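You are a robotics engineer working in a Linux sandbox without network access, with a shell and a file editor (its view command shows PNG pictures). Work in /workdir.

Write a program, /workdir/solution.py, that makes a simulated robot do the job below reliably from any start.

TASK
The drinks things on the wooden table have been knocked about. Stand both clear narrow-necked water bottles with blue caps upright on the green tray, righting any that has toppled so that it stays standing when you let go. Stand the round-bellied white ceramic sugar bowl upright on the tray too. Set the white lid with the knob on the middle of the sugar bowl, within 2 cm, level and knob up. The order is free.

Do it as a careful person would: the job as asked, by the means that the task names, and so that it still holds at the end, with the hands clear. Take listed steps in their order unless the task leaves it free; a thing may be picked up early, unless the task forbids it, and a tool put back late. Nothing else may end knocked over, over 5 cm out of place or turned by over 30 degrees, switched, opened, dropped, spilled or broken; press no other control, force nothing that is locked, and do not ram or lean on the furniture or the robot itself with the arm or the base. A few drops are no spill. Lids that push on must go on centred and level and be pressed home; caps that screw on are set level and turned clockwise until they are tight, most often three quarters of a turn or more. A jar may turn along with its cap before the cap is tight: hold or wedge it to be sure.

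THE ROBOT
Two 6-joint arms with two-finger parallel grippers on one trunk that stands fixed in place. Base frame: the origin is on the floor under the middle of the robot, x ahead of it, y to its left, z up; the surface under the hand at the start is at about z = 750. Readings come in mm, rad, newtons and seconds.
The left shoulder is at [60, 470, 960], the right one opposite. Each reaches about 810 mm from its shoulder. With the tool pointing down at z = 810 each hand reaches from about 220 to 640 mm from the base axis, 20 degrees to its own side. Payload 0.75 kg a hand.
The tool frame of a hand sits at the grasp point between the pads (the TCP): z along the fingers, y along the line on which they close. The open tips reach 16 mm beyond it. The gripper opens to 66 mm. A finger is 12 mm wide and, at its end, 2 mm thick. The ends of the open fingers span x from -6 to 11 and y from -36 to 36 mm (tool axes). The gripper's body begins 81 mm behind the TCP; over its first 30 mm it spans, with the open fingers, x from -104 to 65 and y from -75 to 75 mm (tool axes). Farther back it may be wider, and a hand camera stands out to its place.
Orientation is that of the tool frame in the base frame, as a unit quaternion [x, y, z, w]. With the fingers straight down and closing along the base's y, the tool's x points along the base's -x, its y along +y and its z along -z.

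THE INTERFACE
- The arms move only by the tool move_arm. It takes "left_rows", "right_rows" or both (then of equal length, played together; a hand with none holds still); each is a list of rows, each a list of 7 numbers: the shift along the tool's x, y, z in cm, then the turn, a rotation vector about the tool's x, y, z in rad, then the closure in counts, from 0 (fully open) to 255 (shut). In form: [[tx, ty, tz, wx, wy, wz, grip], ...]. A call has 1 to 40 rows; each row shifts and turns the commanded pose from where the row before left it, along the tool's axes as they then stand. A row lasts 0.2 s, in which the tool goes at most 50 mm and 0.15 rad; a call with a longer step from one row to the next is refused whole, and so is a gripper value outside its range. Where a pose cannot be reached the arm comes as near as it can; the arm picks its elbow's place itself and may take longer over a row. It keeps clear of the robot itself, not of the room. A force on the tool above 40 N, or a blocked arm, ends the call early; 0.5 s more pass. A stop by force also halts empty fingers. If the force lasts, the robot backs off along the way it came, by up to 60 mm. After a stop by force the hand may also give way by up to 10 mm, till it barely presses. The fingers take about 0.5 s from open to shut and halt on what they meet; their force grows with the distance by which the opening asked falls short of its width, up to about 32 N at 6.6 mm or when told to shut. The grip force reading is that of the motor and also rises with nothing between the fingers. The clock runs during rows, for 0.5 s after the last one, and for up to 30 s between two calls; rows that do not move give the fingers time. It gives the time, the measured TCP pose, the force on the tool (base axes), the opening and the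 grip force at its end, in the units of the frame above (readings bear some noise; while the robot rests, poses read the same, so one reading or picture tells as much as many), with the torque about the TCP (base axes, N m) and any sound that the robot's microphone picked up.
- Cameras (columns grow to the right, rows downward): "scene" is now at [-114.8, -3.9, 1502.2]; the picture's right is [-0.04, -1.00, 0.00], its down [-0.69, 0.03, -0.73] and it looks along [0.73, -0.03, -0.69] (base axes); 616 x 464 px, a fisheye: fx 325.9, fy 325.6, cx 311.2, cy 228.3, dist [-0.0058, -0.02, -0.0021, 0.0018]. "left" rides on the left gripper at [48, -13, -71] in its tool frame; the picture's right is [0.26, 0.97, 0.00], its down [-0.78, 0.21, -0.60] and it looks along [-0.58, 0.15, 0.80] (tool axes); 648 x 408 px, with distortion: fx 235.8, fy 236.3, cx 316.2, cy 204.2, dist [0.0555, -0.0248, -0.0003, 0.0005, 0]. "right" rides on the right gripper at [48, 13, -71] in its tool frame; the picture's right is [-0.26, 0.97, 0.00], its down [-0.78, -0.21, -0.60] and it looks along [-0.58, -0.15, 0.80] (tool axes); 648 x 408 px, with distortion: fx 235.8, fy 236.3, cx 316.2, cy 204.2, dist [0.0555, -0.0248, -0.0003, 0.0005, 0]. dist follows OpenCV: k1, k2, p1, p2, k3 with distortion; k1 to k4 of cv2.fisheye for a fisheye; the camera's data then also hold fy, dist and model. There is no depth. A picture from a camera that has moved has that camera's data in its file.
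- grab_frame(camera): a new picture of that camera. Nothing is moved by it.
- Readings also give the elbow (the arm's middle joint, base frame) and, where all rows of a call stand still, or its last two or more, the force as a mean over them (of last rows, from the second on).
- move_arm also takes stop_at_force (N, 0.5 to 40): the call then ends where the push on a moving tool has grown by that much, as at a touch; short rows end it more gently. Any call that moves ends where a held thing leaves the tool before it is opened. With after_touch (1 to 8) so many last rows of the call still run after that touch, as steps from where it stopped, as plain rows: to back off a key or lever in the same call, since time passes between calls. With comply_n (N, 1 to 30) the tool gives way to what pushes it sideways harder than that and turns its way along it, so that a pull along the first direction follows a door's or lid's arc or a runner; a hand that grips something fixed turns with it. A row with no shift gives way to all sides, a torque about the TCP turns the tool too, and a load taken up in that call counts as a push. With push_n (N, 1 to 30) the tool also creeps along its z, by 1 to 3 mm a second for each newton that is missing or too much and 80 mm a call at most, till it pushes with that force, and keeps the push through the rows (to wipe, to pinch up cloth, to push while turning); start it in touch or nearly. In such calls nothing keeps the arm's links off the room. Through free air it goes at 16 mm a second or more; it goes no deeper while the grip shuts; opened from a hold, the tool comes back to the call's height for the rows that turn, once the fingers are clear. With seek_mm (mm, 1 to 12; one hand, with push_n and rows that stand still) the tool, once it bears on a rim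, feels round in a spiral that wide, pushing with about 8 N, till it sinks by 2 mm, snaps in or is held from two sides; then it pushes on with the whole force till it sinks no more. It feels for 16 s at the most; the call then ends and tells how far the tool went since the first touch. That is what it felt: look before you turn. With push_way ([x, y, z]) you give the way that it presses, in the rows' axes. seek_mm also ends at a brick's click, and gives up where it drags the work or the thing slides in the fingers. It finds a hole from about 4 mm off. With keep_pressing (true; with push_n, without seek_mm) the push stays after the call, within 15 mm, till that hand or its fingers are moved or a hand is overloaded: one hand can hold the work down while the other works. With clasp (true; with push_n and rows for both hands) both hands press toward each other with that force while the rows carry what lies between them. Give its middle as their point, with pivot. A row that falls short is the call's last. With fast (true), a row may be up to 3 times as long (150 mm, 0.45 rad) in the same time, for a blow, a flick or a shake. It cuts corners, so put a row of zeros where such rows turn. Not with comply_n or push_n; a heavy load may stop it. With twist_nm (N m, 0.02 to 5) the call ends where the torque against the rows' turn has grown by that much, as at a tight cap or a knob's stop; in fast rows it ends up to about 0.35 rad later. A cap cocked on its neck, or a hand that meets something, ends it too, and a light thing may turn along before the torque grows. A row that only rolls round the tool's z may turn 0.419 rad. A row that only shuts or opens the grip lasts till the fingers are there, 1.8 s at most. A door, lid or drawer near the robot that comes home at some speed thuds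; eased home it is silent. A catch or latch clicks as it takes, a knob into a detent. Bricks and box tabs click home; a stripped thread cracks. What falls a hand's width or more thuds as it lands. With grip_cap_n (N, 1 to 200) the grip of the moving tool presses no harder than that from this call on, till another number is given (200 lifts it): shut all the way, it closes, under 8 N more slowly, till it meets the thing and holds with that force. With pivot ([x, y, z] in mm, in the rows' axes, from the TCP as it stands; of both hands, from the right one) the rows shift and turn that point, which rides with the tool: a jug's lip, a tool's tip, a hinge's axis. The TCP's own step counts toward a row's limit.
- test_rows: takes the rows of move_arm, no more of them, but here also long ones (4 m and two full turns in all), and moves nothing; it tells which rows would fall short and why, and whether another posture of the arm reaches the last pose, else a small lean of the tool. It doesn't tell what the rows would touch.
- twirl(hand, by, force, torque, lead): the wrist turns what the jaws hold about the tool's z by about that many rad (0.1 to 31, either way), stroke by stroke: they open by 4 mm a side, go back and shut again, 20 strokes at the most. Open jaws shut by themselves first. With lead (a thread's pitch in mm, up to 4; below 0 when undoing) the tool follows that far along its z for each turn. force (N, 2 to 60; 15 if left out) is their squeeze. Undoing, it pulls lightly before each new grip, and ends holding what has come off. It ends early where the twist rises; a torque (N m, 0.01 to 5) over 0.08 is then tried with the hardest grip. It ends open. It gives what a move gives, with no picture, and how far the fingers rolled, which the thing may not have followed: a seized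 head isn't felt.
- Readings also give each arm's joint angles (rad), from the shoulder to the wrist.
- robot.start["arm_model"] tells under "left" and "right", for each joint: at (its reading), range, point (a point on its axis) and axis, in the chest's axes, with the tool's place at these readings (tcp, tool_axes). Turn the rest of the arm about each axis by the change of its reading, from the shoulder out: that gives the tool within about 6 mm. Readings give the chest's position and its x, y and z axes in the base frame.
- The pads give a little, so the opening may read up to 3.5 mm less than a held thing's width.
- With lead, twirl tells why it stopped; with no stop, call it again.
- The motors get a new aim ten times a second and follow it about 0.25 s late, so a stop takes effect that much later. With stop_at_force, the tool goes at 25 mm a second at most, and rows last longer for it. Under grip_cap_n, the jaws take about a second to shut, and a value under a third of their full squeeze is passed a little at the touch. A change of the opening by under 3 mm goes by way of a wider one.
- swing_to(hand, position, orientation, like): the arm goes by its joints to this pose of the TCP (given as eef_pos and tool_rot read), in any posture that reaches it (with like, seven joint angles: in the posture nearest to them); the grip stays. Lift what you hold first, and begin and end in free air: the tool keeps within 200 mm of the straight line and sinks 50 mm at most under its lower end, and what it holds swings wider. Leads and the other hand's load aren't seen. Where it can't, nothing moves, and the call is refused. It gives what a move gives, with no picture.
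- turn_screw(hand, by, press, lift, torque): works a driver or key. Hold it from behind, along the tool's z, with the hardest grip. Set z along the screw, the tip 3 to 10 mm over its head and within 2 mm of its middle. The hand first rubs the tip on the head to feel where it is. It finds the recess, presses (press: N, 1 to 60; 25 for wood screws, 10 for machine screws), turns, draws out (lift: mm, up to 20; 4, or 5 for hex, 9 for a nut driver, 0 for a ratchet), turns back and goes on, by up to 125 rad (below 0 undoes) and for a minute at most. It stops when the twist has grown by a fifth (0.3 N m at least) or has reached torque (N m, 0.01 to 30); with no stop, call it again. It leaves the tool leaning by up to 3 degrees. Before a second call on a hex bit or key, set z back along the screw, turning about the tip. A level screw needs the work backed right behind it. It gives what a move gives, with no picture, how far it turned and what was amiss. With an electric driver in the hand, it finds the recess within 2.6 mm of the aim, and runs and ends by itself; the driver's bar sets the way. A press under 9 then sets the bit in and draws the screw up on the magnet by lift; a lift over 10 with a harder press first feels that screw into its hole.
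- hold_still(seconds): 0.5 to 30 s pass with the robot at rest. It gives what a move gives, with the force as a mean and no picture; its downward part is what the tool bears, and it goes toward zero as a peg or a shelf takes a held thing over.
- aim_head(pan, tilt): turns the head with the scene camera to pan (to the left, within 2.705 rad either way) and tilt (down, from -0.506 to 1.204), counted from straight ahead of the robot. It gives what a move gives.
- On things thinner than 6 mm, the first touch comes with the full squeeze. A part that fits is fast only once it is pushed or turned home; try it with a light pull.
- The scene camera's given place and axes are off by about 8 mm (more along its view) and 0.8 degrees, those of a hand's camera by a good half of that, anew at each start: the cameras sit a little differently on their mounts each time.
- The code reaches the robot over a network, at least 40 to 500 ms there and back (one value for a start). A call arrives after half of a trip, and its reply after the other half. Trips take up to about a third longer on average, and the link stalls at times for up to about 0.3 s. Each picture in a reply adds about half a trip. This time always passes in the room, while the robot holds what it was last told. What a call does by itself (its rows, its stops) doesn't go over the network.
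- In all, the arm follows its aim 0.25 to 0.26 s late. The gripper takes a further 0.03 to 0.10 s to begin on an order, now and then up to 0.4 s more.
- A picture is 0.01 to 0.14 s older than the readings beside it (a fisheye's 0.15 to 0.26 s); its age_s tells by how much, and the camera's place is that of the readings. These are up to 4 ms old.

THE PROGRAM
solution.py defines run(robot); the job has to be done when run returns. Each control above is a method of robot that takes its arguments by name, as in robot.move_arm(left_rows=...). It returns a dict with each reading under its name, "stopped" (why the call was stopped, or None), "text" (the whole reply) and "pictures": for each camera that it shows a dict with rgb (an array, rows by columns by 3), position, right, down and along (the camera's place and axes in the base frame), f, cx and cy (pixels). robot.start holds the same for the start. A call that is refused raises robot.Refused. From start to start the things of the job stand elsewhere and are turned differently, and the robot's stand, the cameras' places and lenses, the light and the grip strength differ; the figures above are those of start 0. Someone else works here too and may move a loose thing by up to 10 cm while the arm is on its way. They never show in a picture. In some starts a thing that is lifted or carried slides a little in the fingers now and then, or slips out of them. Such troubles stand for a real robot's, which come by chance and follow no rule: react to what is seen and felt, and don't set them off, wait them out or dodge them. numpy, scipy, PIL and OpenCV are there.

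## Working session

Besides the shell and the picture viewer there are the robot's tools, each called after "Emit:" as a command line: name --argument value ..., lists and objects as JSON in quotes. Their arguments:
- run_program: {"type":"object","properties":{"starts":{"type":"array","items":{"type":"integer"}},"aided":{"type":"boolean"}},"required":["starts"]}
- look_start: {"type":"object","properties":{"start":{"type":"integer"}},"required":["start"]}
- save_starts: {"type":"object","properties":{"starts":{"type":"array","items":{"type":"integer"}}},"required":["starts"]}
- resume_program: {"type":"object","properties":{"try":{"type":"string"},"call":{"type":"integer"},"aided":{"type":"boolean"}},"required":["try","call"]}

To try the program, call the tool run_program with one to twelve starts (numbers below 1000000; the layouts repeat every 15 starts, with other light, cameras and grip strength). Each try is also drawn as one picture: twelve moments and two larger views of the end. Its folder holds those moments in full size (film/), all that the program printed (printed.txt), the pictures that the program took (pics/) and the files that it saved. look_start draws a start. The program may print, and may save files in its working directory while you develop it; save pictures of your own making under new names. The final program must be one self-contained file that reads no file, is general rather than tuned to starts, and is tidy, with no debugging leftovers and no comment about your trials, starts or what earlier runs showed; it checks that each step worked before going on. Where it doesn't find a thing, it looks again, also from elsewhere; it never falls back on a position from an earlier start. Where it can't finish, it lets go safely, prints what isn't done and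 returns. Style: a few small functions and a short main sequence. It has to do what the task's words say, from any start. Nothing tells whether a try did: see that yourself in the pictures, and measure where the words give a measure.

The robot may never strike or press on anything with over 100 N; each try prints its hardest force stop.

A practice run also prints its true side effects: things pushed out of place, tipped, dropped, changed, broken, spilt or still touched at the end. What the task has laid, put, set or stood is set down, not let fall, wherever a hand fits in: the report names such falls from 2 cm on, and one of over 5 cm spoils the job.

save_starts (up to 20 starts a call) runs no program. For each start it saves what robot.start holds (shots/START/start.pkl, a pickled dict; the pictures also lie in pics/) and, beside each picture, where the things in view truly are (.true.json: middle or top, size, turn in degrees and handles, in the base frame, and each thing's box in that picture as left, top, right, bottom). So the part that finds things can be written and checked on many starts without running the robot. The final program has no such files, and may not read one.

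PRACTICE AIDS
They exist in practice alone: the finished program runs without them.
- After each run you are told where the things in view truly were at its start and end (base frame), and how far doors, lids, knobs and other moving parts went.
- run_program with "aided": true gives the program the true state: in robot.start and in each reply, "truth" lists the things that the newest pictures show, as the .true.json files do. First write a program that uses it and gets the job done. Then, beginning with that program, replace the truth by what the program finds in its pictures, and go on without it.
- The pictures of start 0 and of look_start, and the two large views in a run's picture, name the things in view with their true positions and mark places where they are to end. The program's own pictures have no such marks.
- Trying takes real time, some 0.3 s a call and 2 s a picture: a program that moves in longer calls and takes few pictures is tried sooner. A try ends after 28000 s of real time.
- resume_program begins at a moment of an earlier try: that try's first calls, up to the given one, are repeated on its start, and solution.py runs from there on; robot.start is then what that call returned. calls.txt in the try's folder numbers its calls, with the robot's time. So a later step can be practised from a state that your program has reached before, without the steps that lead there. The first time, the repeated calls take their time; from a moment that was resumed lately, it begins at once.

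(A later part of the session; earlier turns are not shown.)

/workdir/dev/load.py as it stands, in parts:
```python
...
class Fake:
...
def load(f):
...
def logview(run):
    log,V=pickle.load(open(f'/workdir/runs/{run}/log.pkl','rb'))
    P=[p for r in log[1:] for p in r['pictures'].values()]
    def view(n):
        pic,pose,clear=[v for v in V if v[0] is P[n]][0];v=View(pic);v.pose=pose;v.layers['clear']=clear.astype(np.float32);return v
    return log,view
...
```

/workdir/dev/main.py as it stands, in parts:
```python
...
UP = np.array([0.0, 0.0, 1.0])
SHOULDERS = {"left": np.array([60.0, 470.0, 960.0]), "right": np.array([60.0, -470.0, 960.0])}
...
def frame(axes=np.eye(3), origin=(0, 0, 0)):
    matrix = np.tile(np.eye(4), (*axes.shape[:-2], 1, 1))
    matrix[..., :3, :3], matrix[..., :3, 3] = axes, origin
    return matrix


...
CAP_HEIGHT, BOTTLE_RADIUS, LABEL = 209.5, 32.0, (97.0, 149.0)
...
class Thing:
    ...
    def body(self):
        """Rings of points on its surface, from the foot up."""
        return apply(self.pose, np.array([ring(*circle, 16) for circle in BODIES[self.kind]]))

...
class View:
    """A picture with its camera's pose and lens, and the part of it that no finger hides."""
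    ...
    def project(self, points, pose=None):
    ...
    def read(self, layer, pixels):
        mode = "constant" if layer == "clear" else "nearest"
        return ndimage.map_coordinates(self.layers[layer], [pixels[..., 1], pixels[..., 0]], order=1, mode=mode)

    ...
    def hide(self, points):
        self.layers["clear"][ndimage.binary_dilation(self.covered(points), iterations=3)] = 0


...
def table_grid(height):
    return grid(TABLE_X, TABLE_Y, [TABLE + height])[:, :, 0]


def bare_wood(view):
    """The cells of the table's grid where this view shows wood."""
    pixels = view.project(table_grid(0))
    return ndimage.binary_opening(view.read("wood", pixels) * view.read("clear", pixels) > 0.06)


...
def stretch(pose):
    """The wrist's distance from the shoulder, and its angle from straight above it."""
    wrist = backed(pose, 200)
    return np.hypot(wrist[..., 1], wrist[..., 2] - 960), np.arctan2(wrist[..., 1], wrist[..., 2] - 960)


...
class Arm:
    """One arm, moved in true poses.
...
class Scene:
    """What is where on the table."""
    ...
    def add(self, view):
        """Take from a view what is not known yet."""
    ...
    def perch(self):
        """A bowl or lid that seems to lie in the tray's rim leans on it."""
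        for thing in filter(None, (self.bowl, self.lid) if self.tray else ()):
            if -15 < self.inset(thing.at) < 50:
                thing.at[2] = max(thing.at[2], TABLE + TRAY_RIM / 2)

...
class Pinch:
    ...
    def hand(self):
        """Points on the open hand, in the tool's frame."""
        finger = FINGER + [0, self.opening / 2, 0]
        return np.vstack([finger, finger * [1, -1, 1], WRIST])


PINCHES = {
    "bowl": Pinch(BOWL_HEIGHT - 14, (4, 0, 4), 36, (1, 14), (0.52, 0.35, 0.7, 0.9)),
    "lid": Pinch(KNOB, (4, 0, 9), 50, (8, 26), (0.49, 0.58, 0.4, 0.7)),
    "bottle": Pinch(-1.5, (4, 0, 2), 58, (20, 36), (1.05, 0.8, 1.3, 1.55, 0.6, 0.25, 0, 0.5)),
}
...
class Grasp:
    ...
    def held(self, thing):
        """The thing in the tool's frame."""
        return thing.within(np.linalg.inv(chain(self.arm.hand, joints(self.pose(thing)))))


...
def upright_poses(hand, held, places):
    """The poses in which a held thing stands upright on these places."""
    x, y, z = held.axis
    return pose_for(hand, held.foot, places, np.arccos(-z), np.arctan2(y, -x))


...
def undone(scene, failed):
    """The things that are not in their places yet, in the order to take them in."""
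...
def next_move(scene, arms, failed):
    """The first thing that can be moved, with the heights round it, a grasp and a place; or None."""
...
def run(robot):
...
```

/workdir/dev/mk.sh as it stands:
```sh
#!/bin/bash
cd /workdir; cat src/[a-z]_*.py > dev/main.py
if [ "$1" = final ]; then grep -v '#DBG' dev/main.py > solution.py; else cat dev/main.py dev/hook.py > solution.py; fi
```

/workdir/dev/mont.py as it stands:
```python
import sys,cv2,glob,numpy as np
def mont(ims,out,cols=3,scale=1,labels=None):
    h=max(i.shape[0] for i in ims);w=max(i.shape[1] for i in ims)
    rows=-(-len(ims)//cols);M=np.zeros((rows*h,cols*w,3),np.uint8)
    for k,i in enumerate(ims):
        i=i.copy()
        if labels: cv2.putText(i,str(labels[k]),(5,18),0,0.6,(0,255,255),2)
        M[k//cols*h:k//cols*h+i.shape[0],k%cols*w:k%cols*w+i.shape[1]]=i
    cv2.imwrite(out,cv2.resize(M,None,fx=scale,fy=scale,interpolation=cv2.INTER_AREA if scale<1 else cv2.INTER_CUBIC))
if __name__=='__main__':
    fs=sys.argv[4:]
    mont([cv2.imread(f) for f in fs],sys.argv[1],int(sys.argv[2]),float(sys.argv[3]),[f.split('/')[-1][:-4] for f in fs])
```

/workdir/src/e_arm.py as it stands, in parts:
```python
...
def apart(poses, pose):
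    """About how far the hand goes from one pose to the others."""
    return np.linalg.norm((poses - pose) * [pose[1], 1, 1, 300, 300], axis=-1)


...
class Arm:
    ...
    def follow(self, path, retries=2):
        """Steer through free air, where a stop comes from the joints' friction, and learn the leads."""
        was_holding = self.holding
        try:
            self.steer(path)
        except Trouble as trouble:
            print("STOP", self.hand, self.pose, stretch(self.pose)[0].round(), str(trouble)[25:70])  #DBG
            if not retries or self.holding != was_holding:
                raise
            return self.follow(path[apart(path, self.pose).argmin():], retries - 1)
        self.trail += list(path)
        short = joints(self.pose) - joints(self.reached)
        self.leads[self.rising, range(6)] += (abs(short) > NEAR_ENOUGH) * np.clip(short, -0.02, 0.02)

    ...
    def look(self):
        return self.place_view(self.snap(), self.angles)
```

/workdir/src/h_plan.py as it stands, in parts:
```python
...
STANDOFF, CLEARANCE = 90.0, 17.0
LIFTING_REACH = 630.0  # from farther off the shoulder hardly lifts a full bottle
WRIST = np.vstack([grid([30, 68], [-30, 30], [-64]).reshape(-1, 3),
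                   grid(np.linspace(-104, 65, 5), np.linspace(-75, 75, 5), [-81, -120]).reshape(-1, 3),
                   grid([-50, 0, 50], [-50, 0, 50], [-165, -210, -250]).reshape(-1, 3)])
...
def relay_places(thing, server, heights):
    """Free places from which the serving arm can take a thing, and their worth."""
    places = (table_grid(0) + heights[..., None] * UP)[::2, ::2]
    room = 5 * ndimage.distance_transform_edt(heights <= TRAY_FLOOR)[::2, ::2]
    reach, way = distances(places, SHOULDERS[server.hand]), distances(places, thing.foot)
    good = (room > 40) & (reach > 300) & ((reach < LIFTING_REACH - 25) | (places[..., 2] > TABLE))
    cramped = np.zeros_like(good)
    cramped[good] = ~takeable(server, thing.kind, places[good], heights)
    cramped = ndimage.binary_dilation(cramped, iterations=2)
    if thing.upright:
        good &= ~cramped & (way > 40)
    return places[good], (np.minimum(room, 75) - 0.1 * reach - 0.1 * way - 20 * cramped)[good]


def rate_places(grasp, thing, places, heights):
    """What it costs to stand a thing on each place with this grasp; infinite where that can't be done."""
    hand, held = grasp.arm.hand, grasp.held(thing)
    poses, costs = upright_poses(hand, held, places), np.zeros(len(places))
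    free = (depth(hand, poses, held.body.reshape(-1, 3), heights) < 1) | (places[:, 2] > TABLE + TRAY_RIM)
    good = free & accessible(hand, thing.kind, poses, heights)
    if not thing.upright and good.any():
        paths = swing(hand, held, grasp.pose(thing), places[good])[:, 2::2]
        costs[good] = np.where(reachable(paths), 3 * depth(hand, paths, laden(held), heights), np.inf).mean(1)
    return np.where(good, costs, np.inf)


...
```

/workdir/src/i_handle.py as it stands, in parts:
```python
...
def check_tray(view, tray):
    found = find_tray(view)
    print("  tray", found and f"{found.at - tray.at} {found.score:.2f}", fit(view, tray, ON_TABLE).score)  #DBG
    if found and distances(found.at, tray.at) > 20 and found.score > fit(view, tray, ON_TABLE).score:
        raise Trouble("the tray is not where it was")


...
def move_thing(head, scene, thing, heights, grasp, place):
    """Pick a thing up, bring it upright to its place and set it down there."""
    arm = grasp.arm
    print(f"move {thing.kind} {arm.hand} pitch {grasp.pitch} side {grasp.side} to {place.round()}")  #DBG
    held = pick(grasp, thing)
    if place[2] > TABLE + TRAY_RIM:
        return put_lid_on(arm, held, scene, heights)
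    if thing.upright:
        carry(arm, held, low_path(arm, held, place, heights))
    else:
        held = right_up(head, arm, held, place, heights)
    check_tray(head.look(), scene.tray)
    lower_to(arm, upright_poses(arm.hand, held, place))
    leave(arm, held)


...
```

```bash
cd /workdir; cat > dev/t_planall.py <<'E'
from load import *
from multiprocessing import Pool
def one(run):
    log,view=logview(run);rb=Fake();rb.start=log[0];A=[Arm(rb,h) for h in SHOULDERS]
    P=[h for r in log[1:] for h in r['pictures']]
    n=[i for i,h in enumerate(P) if h=='scene'][1]
    sc=Scene(view(n),np.any([bare_wood(view(k)) for k in range(1,7)],0))
    for k in range(n+1,n+7):
        if sc.missing and P[k]!='scene': sc.add(view(k))
    out=[]
    for k in range(9):
        m=next_move(sc,A,{k:[] for k in PINCHES})
        if not m: break
        p=upright_poses(m[2].arm.hand,m[2].held(m[0]),m[3])
        out.append(f"{m[0].kind[:3]}{'' if m[0].upright else '_'}{m[2].arm.hand[0].upper()}{m[2].pitch}>{int(m[3][0])},{int(m[3][1])}({p[1]:.0f}/{stretch(p)[0]:.0f})")
        m[0].pose=frame(origin=m[3]+UP*CAP_HEIGHT*(m[0].kind=='bottle'))
    return f"{run[-3:]} {sc.missing or ''} {'UNDONE' if undone(sc,{k:[] for k in PINCHES}) else ''} "+' '.join(o for o in out if not o.startswith('lid') or 'R' in o)
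runs=[f.split('/')[3] for f in sorted(glob.glob('/workdir/runs/02[45]_start4*/log.pkl'))][:15]+['027_start507']
with Pool(4) as p: print(*p.map(one,runs),sep='\n')
E
nproc; dev/mk.sh final; cd dev; time python t_planall.py | tee plan_before.txt
```

```text
2
400  UNDONE bowL0.35>550,220(575/508) botR0.8>280,170(678/553) botL0.8>680,200(678/554)
401  UNDONE bowL0.35>580,270(582/515) botR0.8>300,-80(459/346) botL0.8>710,280(679/555)
402  UNDONE bowL0.35>610,330(592/525) botR1.3>290,220(726/537) botL0.8>580,200(587/467)
403   bowL0.35>510,360(488/421) botR0.8>260,-100(422/312) botL0.8>650,370(600/479) bot_R0.25>290,40(558/365) botL0.8>520,220(525/408)
404   bowL0.35>560,280(559/492) botR0.8>280,150(659/535) botL0.8>700,280(669/545) bot_R0.25>270,-40(477/283) botL0.8>560,140(600/480)
405   bowL0.35>620,320(604/537) botR0.8>470,30(648/524) botL1.3>750,340(701/512) bot_R0.25>300,0(526/332) botL0.8>660,190(663/540)
406  UNDONE bowL0.35>510,350(490/423) botR0.8>280,170(678/553) botL0.8>650,350(603/482)
407   bowL0.35>560,270(563/496) botR0.8>290,160(672/547) botL0.8>700,290(666/543) bot_R0.25>300,-60(474/279) botL0.8>640,160(659/536)
408   bowL0.35>540,200(575/508) botR0.8>270,110(618/495) botL0.8>680,230(666/543) bot_R0.25>290,-60(469/274) botL0.8>620,90(678/554)
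409   bowL0.35>490,390(462/395) botR0.8>270,-90(436/325) botL0.8>630,390(577/457) bot_R0.25>280,60(573/378) botL0.8>500,250(493/379)
410   bowL0.35>520,290(518/451) botR1.05>360,170(707/543) botL0.8>660,300(625/503) bot_R0.25>280,-50(473/278) botL0.8>600,180(614/493)
411   bowL0.35>520,190(563/496) botR0.8>270,170(675/550) botL0.8>660,190(663/540) bot_R0.25>290,-10(513/319) botL0.8>590,70(665/542)
412   bowL0.35>590,330(573/506) botR0.8>290,150(663/538) botL0.8>720,330(676/552) bot_R0.25>310,0(531/336) botL0.8>600,190(610/488)
413   bowL0.35>580,250(589/522) botR0.8>300,-80(459/346) botL1.3>720,260(692/503) bot_R0.25>310,60(585/390) botL0.8>620,120(662/538)
414   bowL0.35>540,270(545/477) botL0.8>680,290(647/524) bot_R0.25>290,60(577/383) botL0.8>620,160(641/519)
507  UNDONE bowL0.35>610,330(592/525) botR1.3>290,220(726/537) botL0.8>580,200(587/467)
real	0m27.936s
user	0m49.635s
sys	0m1.148s
```

```bash
cd /workdir/dev; python - <<'E'
s=open('t_planall.py').read()
s=s.replace("    out=[]\n","""    out=[]
    v=View(sc.view.picture); v.pose=sc.view.pose
    for t in sc.things: v.hide(t.body.reshape(-1,3))
    sc.wood=sc.wood|ndimage.binary_dilation(v.read('clear',v.project(table_grid(0)))<.99,iterations=2)&(table_grid(0)[...,0]>150)
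    sc.perch()
""").replace("Pool(4)","Pool(2)")
open('t_planall.py','w').write(s)
E
python t_planall.py | tee plan_before.txt
cd /workdir; python - <<'E'
import sys; sys.path.insert(0,'dev'); from sub import *
sub('h_plan.py',"""    poses, costs = upright_poses(hand, held, places), np.zeros(len(places))
""","""    poses = upright_poses(hand, held, places)
    costs = 0.25 * np.maximum((poses[:, 1] + stretch(poses)[0]) - 2 * EASY_REACH, 0)
""")
sub('h_plan.py',"costs[good] = np.where(reachable","costs[good] += np.where(reachable")
sub('h_plan.py',"""LIFTING_REACH = 630.0  # from farther off the shoulder hardly lifts a full bottle
""","""LIFTING_REACH = 630.0  # from farther off the shoulder hardly lifts a full bottle
EASY_REACH = 550.0  # beyond it the shoulder's effort reads more and more as a force that stops the arm
""")
E
dev/mk.sh final; cd dev; echo; python t_planall.py | tee plan_after.txt
```

```text
400   bowL0.35>550,220(575/508) botR0.8>300,140(657/533) botL0.8>680,200(678/554) bot_R0.25>300,90(608/413) botL0.8>530,90(606/485)
401   bowL0.35>580,270(582/515) botR0.8>300,110(629/506) botL0.8>710,280(679/555) bot_R0.25>390,60(623/425) botL0.8>620,140(651/528)
402   bowL0.35>610,330(592/525) botR0.8>290,140(653/529) botL0.8>580,200(587/467) bot_R0.25>290,120(632/437) botL1.3>740,300(700/511)
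403   bowL0.35>510,360(488/421) botR0.8>280,170(678/553) botL0.8>650,370(600/479) bot_R0.5>300,130(646/468) botL0.8>520,220(525/408)
404   bowL0.35>560,280(559/492) botR0.8>290,100(616/493) botL0.8>700,280(669/545) bot_R0.25>290,90(604/409) botL0.8>560,140(600/480)
405   bowL0.35>620,320(604/537) botR0.8>300,150(666/542) botL1.3>750,340(701/512) bot_R0.25>300,150(664/469) botL0.8>640,180(650/527)
406   bowL0.35>510,350(490/423) botR0.8>300,140(657/533) botL0.8>650,350(603/482) bot_R0.25>290,70(586/391) botL0.8>510,210(521/405)
407   bowL0.35>560,270(563/496) botR0.8>300,110(629/506) botL0.8>700,290(666/543) bot_R0.25>300,80(599/403) botL0.8>640,160(659/536)
408   bowL0.35>540,200(575/508) botR0.8>290,90(607/484) botL0.8>680,230(666/543) bot_R0.25>290,80(595/399) botL0.8>620,90(678/554)
409   bowL0.35>490,390(462/395) botR0.8>280,170(678/553) botL0.8>630,390(577/457) bot_R0.5>310,140(659/479) botL0.8>500,250(493/379)
410   bowL0.35>520,290(518/451) botR1.05>290,150(662/499) botL0.8>660,300(625/503) bot_R0.25>290,90(604/409) botL0.8>600,180(614/493)
411   bowL0.35>520,190(563/496) botR0.8>290,140(653/529) botL0.8>660,190(663/540) bot_R0.25>290,110(623/428) botL0.8>590,70(665/542)
412   bowL0.35>590,330(573/506) botR0.8>300,130(648/524) botL0.8>720,330(676/552) bot_R0.5>320,130(653/469) botL0.8>600,190(610/488)
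413   bowL0.35>580,250(589/522) botR0.8>300,160(676/551) botL0.8>700,260(675/551) bot_R0.5>310,170(687/505) botL0.8>620,120(662/538)
414   bowL0.35>540,270(545/477) botL0.8>680,290(647/524) bot_R0.5>300,140(655/476) botL0.8>620,160(641/519)
507   bowL0.35>610,330(592/525) botR0.8>290,150(663/538) botL0.8>580,200(587/467) bot_R0.25>300,110(626/431) botL1.3>740,300(700/511)

400   bowL0.35>550,220(575/508) botR0.8>290,130(644/520) botL0.8>530,90(606/485) bot_R0.25>300,90(608/413) botL1.3>680,200(675/486)
401   bowL0.35>580,270(582/515) botR0.8>300,-80(459/346) botL1.3>710,280(676/487) bot_R0.25>390,60(623/425) botL1.3>610,140(641/452)
402   bowL0.35>610,340(590/523) botR1.3>290,140(651/462) botL0.8>580,210(583/463) bot_R0.25>290,120(632/437) botL1.3>740,310(698/509)
403   bowL0.35>510,360(488/421) botR0.8>260,-100(422/312) botL0.8>650,370(600/479) bot_R0.5>320,110(635/457) botL0.8>520,220(525/408)
404   bowL0.35>560,280(559/492) botR0.8>290,100(616/493) botL0.8>560,140(600/480) bot_R0.25>290,90(604/409) botL1.3>690,280(657/468)
405   bowL0.35>610,330(592/525) botR0.8>300,140(657/533) botL1.3>640,200(639/450) bot_R0.25>300,130(645/450) botL1.3>740,340(691/502)
406   bowL0.35>510,350(490/423) botR0.8>300,140(657/533) botL0.8>650,350(603/482) bot_R0.25>290,70(586/391) botL0.8>510,210(521/405)
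407   bowL0.35>560,270(563/496) botR0.8>290,100(616/493) botL1.3>690,290(654/466) bot_R0.25>300,80(599/403) botL0.8>580,140(617/496)
408   bowL0.35>540,200(575/508) botR0.8>290,90(607/484) botL1.3>670,230(655/466) bot_R0.25>290,80(595/399) botL1.3>570,70(647/459)
409   bowL0.35>490,390(462/395) botR0.8>270,-90(436/325) botL0.8>630,390(577/457) bot_R0.5>310,110(631/452) botL0.8>500,250(493/379)
410   bowL0.35>520,290(518/451) botR0.8>290,90(607/484) botL0.8>650,300(615/494) bot_R0.25>290,90(604/409) botL0.8>560,160(590/469)
411   bowL0.35>520,190(563/496) botR0.8>290,140(653/529) botL1.3>650,190(652/463) bot_R0.25>290,110(623/428) botL0.8>510,60(610/489)
412   bowL0.35>590,330(573/506) botR0.8>280,-90(440/329) botL0.8>600,190(610/488) bot_R0.5>330,110(639/455) botL1.3>720,330(674/485)
413   bowL0.35>570,260(576/509) botR0.8>300,-80(459/346) botL1.3>700,260(673/484) bot_R0.5>310,100(622/441) botL1.3>590,120(634/446)
414   bowL0.35>540,270(545/477) botL1.3>680,290(645/456) bot_R0.5>290,130(642/464) botL0.8>570,140(609/488)
507   bowL0.35>610,340(590/523) botR1.3>290,140(651/462) botL0.8>580,210(583/463) bot_R0.25>300,110(626/431) botL1.3>740,310(698/509)
```

```bash
cd /workdir/dev; cat > t_lift.py <<'E'
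from load import *
R=[]
for f in sorted(glob.glob('/workdir/runs/0[12]*/log.pkl')):
    if int(f.split('/')[3][:3])<16: continue
    log,V=pickle.load(open(f,'rb'))
    was={'left':False,'right':False}
    L=[r for r in log[1:] if r['call'][0]=='move_arm']
    for i,r in enumerate(L):
        h='left' if 'left_rows' in r['call'][1] else 'right'
        hold=r['call'][1][h+'_rows'][-1][6]==255 and 26<r[h+'_opening']<33
        if hold and not was[h] and r[h+'_eef_pos'][2]>900:
            x,y,z=np.array(r[h+'_eef_pos'])-SHOULDERS[h]
            R.append((round(np.hypot(x,y)),f.split('/')[3],h,[(round(np.linalg.norm(s[h+'_wrist_force'])),round(s[h+'_eef_pos'][2]-z-960),'S' if s['stopped'] else '') for s in L[i+1:i+7]]))
        was[h]=hold
R.sort()
print(len(R),[r[0] for r in R[::8]])
for r in R[-14:]: print(*r)
E
python t_lift.py
```

```text
87 [225, 265, 326, 375, 399, 408, 417, 431, 442, 449, 497]
451 021_start206 right [(17, 7, ''), (15, 18, ''), (17, 20, ''), (19, 18, ''), (16, 15, ''), (17, 21, '')]
452 018_start5 left [(16, 6, ''), (17, 16, ''), (15, 18, ''), (19, 17, ''), (17, 15, ''), (18, 35, '')]
452 024_start401 right [(17, 6, ''), (16, 18, ''), (15, 20, ''), (19, 15, ''), (17, 18, ''), (17, 21, '')]
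459 025_start419 left [(16, 9, ''), (16, 19, ''), (19, 22, ''), (18, 18, ''), (20, 20, ''), (17, 18, '')]
481 025_start407 left [(17, 5, ''), (13, 16, ''), (12, 19, ''), (17, 15, ''), (20, 21, ''), (19, 18, '')]
487 018_start0 left [(15, 7, ''), (15, 17, ''), (14, 18, ''), (18, 15, ''), (18, 18, ''), (14, 16, '')]
489 024_start205 left [(16, 9, ''), (15, 17, ''), (12, 18, ''), (15, 20, ''), (18, 36, ''), (18, 37, '')]
497 018_start5 left [(16, 8, ''), (15, 19, ''), (19, 20, ''), (20, 20, ''), (16, 34, ''), (19, 36, '')]
504 018_start2 left [(14, 5, ''), (14, 13, ''), (14, 17, ''), (19, 12, ''), (19, 18, ''), (22, 20, '')]
515 025_start408 left [(16, 5, ''), (16, 20, ''), (20, 17, ''), (18, 17, ''), (20, 20, ''), (13, 34, '')]
517 023_start305 left [(14, 14, ''), (15, 27, ''), (6, 28, ''), (20, 21, ''), (22, 27, ''), (21, 36, '')]
553 025_start414 left [(15, 6, ''), (16, 15, ''), (23, 21, ''), (21, 27, ''), (21, 32, ''), (19, 31, '')]
602 018_start4 left [(8, 0, ''), (17, 11, ''), (17, 17, ''), (14, 19, ''), (26, 9, ''), (26, 20, '')]
616 018_start2 right [(4, 0, ''), (16, -149, ''), (15, -146, ''), (9, -151, ''), (11, -156, ''), (11, -160, '')]
```

```bash
cd /workdir; python - <<'E'
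import sys; sys.path.insert(0,'dev'); from sub import *
sub('h_plan.py',"(poses[:, 1] + stretch(poses)[0]) - 2 * EASY_REACH, 0)","poses[:, 1] + stretch(poses)[0] - 2 * EASY_REACH, 0)")
sub('h_plan.py',"""    return places[good], (np.minimum(room, 75) - 0.1 * reach - 0.1 * way - 20 * cramped)[good]
""","""    effort = 0.1 * (reach + way) + 0.4 * np.maximum(reach - EASY_REACH + 50, 0)
    return places[good], (np.minimum(room, 75) - effort - 20 * cramped)[good]
""")
sub('e_arm.py','''        """Steer through free air, where a stop comes from the joints' friction, and learn the leads."""''',
'''        """Steer through free air and learn the leads; a stop there comes from the joints' friction, so go on."""''')
sub('e_arm.py',"""            return self.follow(path[apart(path, self.pose).argmin():], retries - 1)
""","""            done = apart(path, self.pose).argmin()
            self.trail += list(path[:done])
            return self.follow(path[done:], retries - (done == 0))
""")
sub('i_handle.py',"""    check_tray(head.look(), scene.tray)
    lower_to""","""    check_tray(head.look(), scene.tray)
    arm.trail = []  # from here on it is not taken back
    lower_to""")
E
dev/mk.sh final; cd dev; echo; python t_planall.py | tee plan_after.txt
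```

```text
400   bowL0.35>550,220(575/508) botR0.8>290,130(644/520) botL0.8>530,90(606/485) bot_R0.25>300,90(608/413) botL1.3>680,200(675/486)
401   bowL0.35>580,270(582/515) botR0.8>300,100(620/497) botL1.3>710,280(676/487) bot_R0.25>350,110(647/449) botL1.3>610,140(641/452)
402   bowL0.35>610,340(590/523) botR1.3>290,140(651/462) botL0.8>580,210(583/463) bot_R0.25>290,120(632/437) botL1.3>740,310(698/509)
403   bowL0.35>510,360(488/421) botR0.8>260,130(634/510) botL0.8>650,370(600/479) bot_R0.5>320,110(635/457) botL0.8>520,220(525/408)
404   bowL0.35>560,280(559/492) botR0.8>290,100(616/493) botL0.8>560,140(600/480) bot_R0.25>290,90(604/409) botL1.3>690,280(657/468)
405   bowL0.35>610,330(592/525) botR0.8>300,140(657/533) botL1.3>640,200(639/450) bot_R0.25>300,130(645/450) botL1.3>740,340(691/502)
406   bowL0.35>510,350(490/423) botR0.8>300,140(657/533) botL0.8>650,350(603/482) bot_R0.25>290,70(586/391) botL0.8>510,210(521/405)
407   bowL0.35>560,270(563/496) botR0.8>290,100(616/493) botL1.3>690,290(654/466) bot_R0.25>300,80(599/403) botL0.8>580,140(617/496)
408   bowL0.35>540,200(575/508) botR0.8>290,90(607/484) botL1.3>670,230(655/466) bot_R0.25>290,80(595/399) botL1.3>570,70(647/459)
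409   bowL0.35>490,390(462/395) botR0.8>260,140(643/520) botL0.8>630,390(577/457) bot_R0.5>310,110(631/452) botL0.8>500,250(493/379)
410   bowL0.35>520,290(518/451) botR0.8>290,90(607/484) botL0.8>650,300(615/494) bot_R0.25>290,90(604/409) botL0.8>560,160(590/469)
411   bowL0.35>520,190(563/496) botR0.8>290,140(653/529) botL1.3>650,190(652/463) bot_R0.25>290,110(623/428) botL0.8>510,60(610/489)
412   bowL0.35>590,330(573/506) botR0.8>280,90(603/481) botL0.8>600,190(610/488) bot_R0.5>330,110(639/455) botL1.3>720,330(674/485)
413   bowL0.35>570,260(576/509) botR0.8>290,30(552/432) botL1.3>700,260(673/484) bot_R0.5>310,100(622/441) botL1.3>590,120(634/446)
414   bowL0.35>540,270(545/477) botL1.3>680,290(645/456) bot_R0.5>290,130(642/464) botL0.8>570,140(609/488)
507   bowL0.35>610,340(590/523) botR1.3>290,140(651/462) botL0.8>580,210(583/463) bot_R0.25>300,110(626/431) botL1.3>740,310(698/509)
```

```bash
cd /workdir; grep -B3 -A2 STOP runs/02[3-7]*/out.txt | cut -c1-190 | grep -v "^--" | head -70; grep -c "pitch 1.3" runs/02[3-7]*/out.txt | grep -v ":0"
```

```text
runs/023_start305/out.txt-  see lid [-0.8 -0.2 -0.3] 0.82 [-0.2 -0.8 57. ] err [ 0.4 -0.2 -0.3]
runs/023_start305/out.txt-  gripped 18.8 err [-0.1 -0.5  0.9]
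runs/023_start305/out.txt-  path: lift 0.0 unreachable 0 n 4
runs/023_start305/out.txt:STOP right [  1.1 664.3 808.2   0.7  -0. ] 538.0 rt: stopped in row 2 (right hand): the held t
runs/023_start305/out.txt-Trying again: the lid is not in the right hand
runs/023_start305/out.txt-    released [0.5 0.4 0.6]
runs/024_start400/out.txt-    released [-0.6 -0.   0.2]
runs/024_start400/out.txt-survey tray[664, 137, 750]0.81 bowl[569, 222, 750]1.05 lid[569, 222, 808]inf bottle[312, 146, 960]0.92 bottle[554, 87, 959]0.91
runs/024_start400/out.txt-move bottle left pitch 1.3 side 0 to [710. 200. 754.]
runs/024_start400/out.txt:STOP left [  -0.9  320.9 1082.     1.3   -0. ] 215.0 t: out of reach
runs/024_start400/out.txt-  see bottle [-2.8 -2.4 -1.3] 0.93 [ 0.3  0.1 57. ] err [0.3 0.2 0.1]
runs/024_start400/out.txt-  see bottle [0.2 1.6 0.3] 0.94 [-0.3  0.6 57. ] err [0.6 0.5 0.3]
runs/024_start401/out.txt-    released [-0.3  0.2 -0.1]
runs/024_start401/out.txt-survey tray[710, 213, 750]0.79 bowl[593, 268, 750]1.09 lid[593, 268, 808]inf bottle[301, 110, 960]0.94 bottle[433, -152, 782]0.57
runs/024_start401/out.txt-move bottle left pitch 1.3 side 0 to [730. 280. 754.]
runs/024_start401/out.txt:STOP left [  -1.   345.7 1099.5    1.3    0. ] 247.0 t: out of reach
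runs/024_start401/out.txt-  see bottle [-2.6  2.4 -1.3] 0.95 [-0.  -0.2 57. ] err [ 1.1 -0.5 -0.7]
runs/024_start401/out.txt-  see bottle [ 0.2 -0.8 -0.8] 0.91 [ 0.2 -0.2 57. ] err [0.8 0.3 0.3]
runs/024_start404/out.txt-  see lid [-0.6 -0.3  0.1] 0.86 [ 0.8  0.5 57. ] err [ 1.  -0.2 -0.8]
runs/024_start404/out.txt-  gripped 18.3 err [0.4 1.8 0.4]
runs/024_start404/out.txt-  path: lift 22.0 unreachable 0 n 24
runs/024_start404/out.txt:STOP left [ -1.  502.6 809.5   0.5   0. ] 409.0 t: stopped in row 1 (left hand): the held thi
runs/024_start404/out.txt-Trying again: the lid is not in the left hand
runs/024_start404/out.txt-    released [-1.5  3.1  6.5]
runs/024_start404/out.txt-  tray [ 0.3 -1.7 -0. ] 0.61 0.5755578388966085
runs/024_start404/out.txt-    down [-1.7 -1.2  0.5  2.2  6.7 10.2] [-1.3  0.3 10.2]
runs/024_start404/out.txt-    released [ 1.4 -0.4 -0.5]
runs/024_start404/out.txt:STOP right [   1.1  498.3 1102.     1.2    0. ] 372.0 rt: out of reach
runs/024_start404/out.txt-survey tray[682, 209, 750]0.71 bowl[576, 286, 750]1.01 lid[576, 286, 808]inf bottle[288, 97, 959]0.97 bottle[709, 293, 959]0.93
runs/024_start404/out.txt-move bottle left pitch 0.8 side 0 to [560. 150. 754.]
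runs/025_start407/out.txt-  tray [ 0.7 -7.5  0. ] 0.59 0.5676798052997766
runs/025_start407/out.txt-    down [ 3.4  2.2  2.6  2.1  2.9  5.8 10.7 15. ] [-0.9  1.7 15. ]
runs/025_start407/out.txt-    released [-1.  -0.5 -0.8]
runs/025_start407/out.txt:STOP right [   1.1  498.4 1099.7    1.3    0. ] 368.0 rt: out of reach
runs/025_start407/out.txt-survey tray[650, 162, 750]0.67 bowl[594, 263, 750]0.99 lid[594, 263, 808]inf bottle[304, 64, 959]0.94 bottle[711, 310, 959]0.89
runs/025_start407/out.txt-move bottle left pitch 0.8 side 0 to [590. 130. 754.]
runs/025_start410/out.txt-  path: lift 22.0 unreachable 0 n 20
runs/025_start410/out.txt-    carry 18.7 [0.9 2.4 2.7] F [  9. -16.  -6.] D 417.0 sag 0
runs/025_start410/out.txt-    carry 18.7 [0.2 1.6 2.3] F [  9. -12.  -9.] D 388.0 sag 0
runs/025_start410/out.txt:STOP left [ -0.9 464.  811.    0.5   0. ] 371.0 t: stopped in row 6 (left hand): the held thi
runs/025_start410/out.txt-Trying again: the left arm stopped short: stopped in row 6 (left hand): the held thing left the tool; the commanded pose is now the measured one
runs/025_start410/out.txt-    released [-1.1  0.5  0.3]
runs/025_start410/out.txt-    carry 29.8 [ 0.3  0.4 -0. ] F [ 2. -1. 11.] D 329.0 sag 0
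runs/025_start410/out.txt-    carry 29.4 [ 0.9 -3.7 -3.1] F [-11.  -8.   8.] D 341.0 sag 0
runs/025_start410/out.txt-    carry 29.5 [-0.7 -2.6 -3.1] F [-9. -5.  5.] D 360.0 sag 0
runs/025_start410/out.txt:STOP right [  0.7 494.9 809.    0.6   1.6] 382.0 rt: stopped in row 7 (right hand): the held t
runs/025_start410/out.txt-Trying again: the right arm stopped short: stopped in row 7 (right hand): the held thing left the tool; the commanded pose is now the measured one
runs/025_start410/out.txt-    released [1.5 0.9 0.7]
runs/025_start412/out.txt-    released [-1.3 -0.6 -1. ]
runs/025_start412/out.txt-survey tray[664, 204, 750]0.69 bowl[601, 334, 750]1.03 lid[601, 334, 808]inf bottle[333, 136, 959]0.97 bottle[611, 203, 959]0.95
runs/025_start412/out.txt-move bottle left pitch 1.3 side 0 to [730. 330. 754.]
runs/025_start412/out.txt:STOP left [  -0.9  343.  1115.1    1.3    0. ] 252.0 t: out of reach
runs/025_start412/out.txt-  see bottle [-3.9  1.2 -1.3] 0.92 [ 0.4  0.2 57. ] err [ 0.   0.3 -1.2]
runs/025_start412/out.txt-  see bottle [ 0.6  0.3 -1. ] 0.93 [ 0.6 -0.2 57. ] err [ 0.2 -0.1 -1.4]
runs/025_start413/out.txt-    released [-0.8  0.6  0.9]
runs/025_start413/out.txt-survey tray[705, 194, 750]0.64 bowl[594, 248, 750]1.07 lid[594, 248, 808]inf bottle[311, 157, 959]0.96 bottle[394, -100, 782]0.82
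runs/025_start413/out.txt-move bottle left pitch 1.3 side 0 to [730. 260. 754.]
runs/025_start413/out.txt:STOP left [  -0.9  313.8 1087.8    1.3    0. ] 217.0 t: out of reach
runs/025_start413/out.txt:STOP left [  -0.9  313.1 1079.8    1.3    0. ] 211.0 t: out of reach
runs/025_start413/out.txt-  see bottle [-0.5  6.6 -2.1] 0.94 [ 0.1  0.  57. ] err [ 1.   0.  -0.6]
runs/025_start413/out.txt-  see bottle [ 3.4 -1.9  2.3] 0.77 [-1.3  1.7 57. ] err [ 0.2 -0.3  0.6]
runs/025_start414/out.txt-  path: lift 22.0 unreachable 0 n 17
runs/025_start414/out.txt-    carry 18.5 [ 0.1 -0.6 -0.6] F [  9. -10.  -9.] D 335.0 sag 0
runs/025_start414/out.txt-    carry 18.5 [-0.7  0.7 -0.2] F [ 8. -7. -9.] D 329.0 sag 0
runs/025_start414/out.txt:STOP left [ -0.7 438.2 812.3   0.5   0. ] 345.0 t: stopped in row 7 (left hand): the held thi
runs/025_start414/out.txt-Trying again: the left arm stopped short: stopped in row 7 (left hand): the held thing left the tool; the commanded pose is now the measured one
runs/025_start414/out.txt-    released [-0.1 -0.3 -0.5]
runs/024_start205/out.txt:1
runs/024_start400/out.txt:1
runs/024_start401/out.txt:1
runs/024_start405/out.txt:1
runs/025_start412/out.txt:1
runs/025_start413/out.txt:1
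runs/027_start507/out.txt:1
```

```bash
cd /workdir; dev/mk.sh
```

```text
(no output)
```

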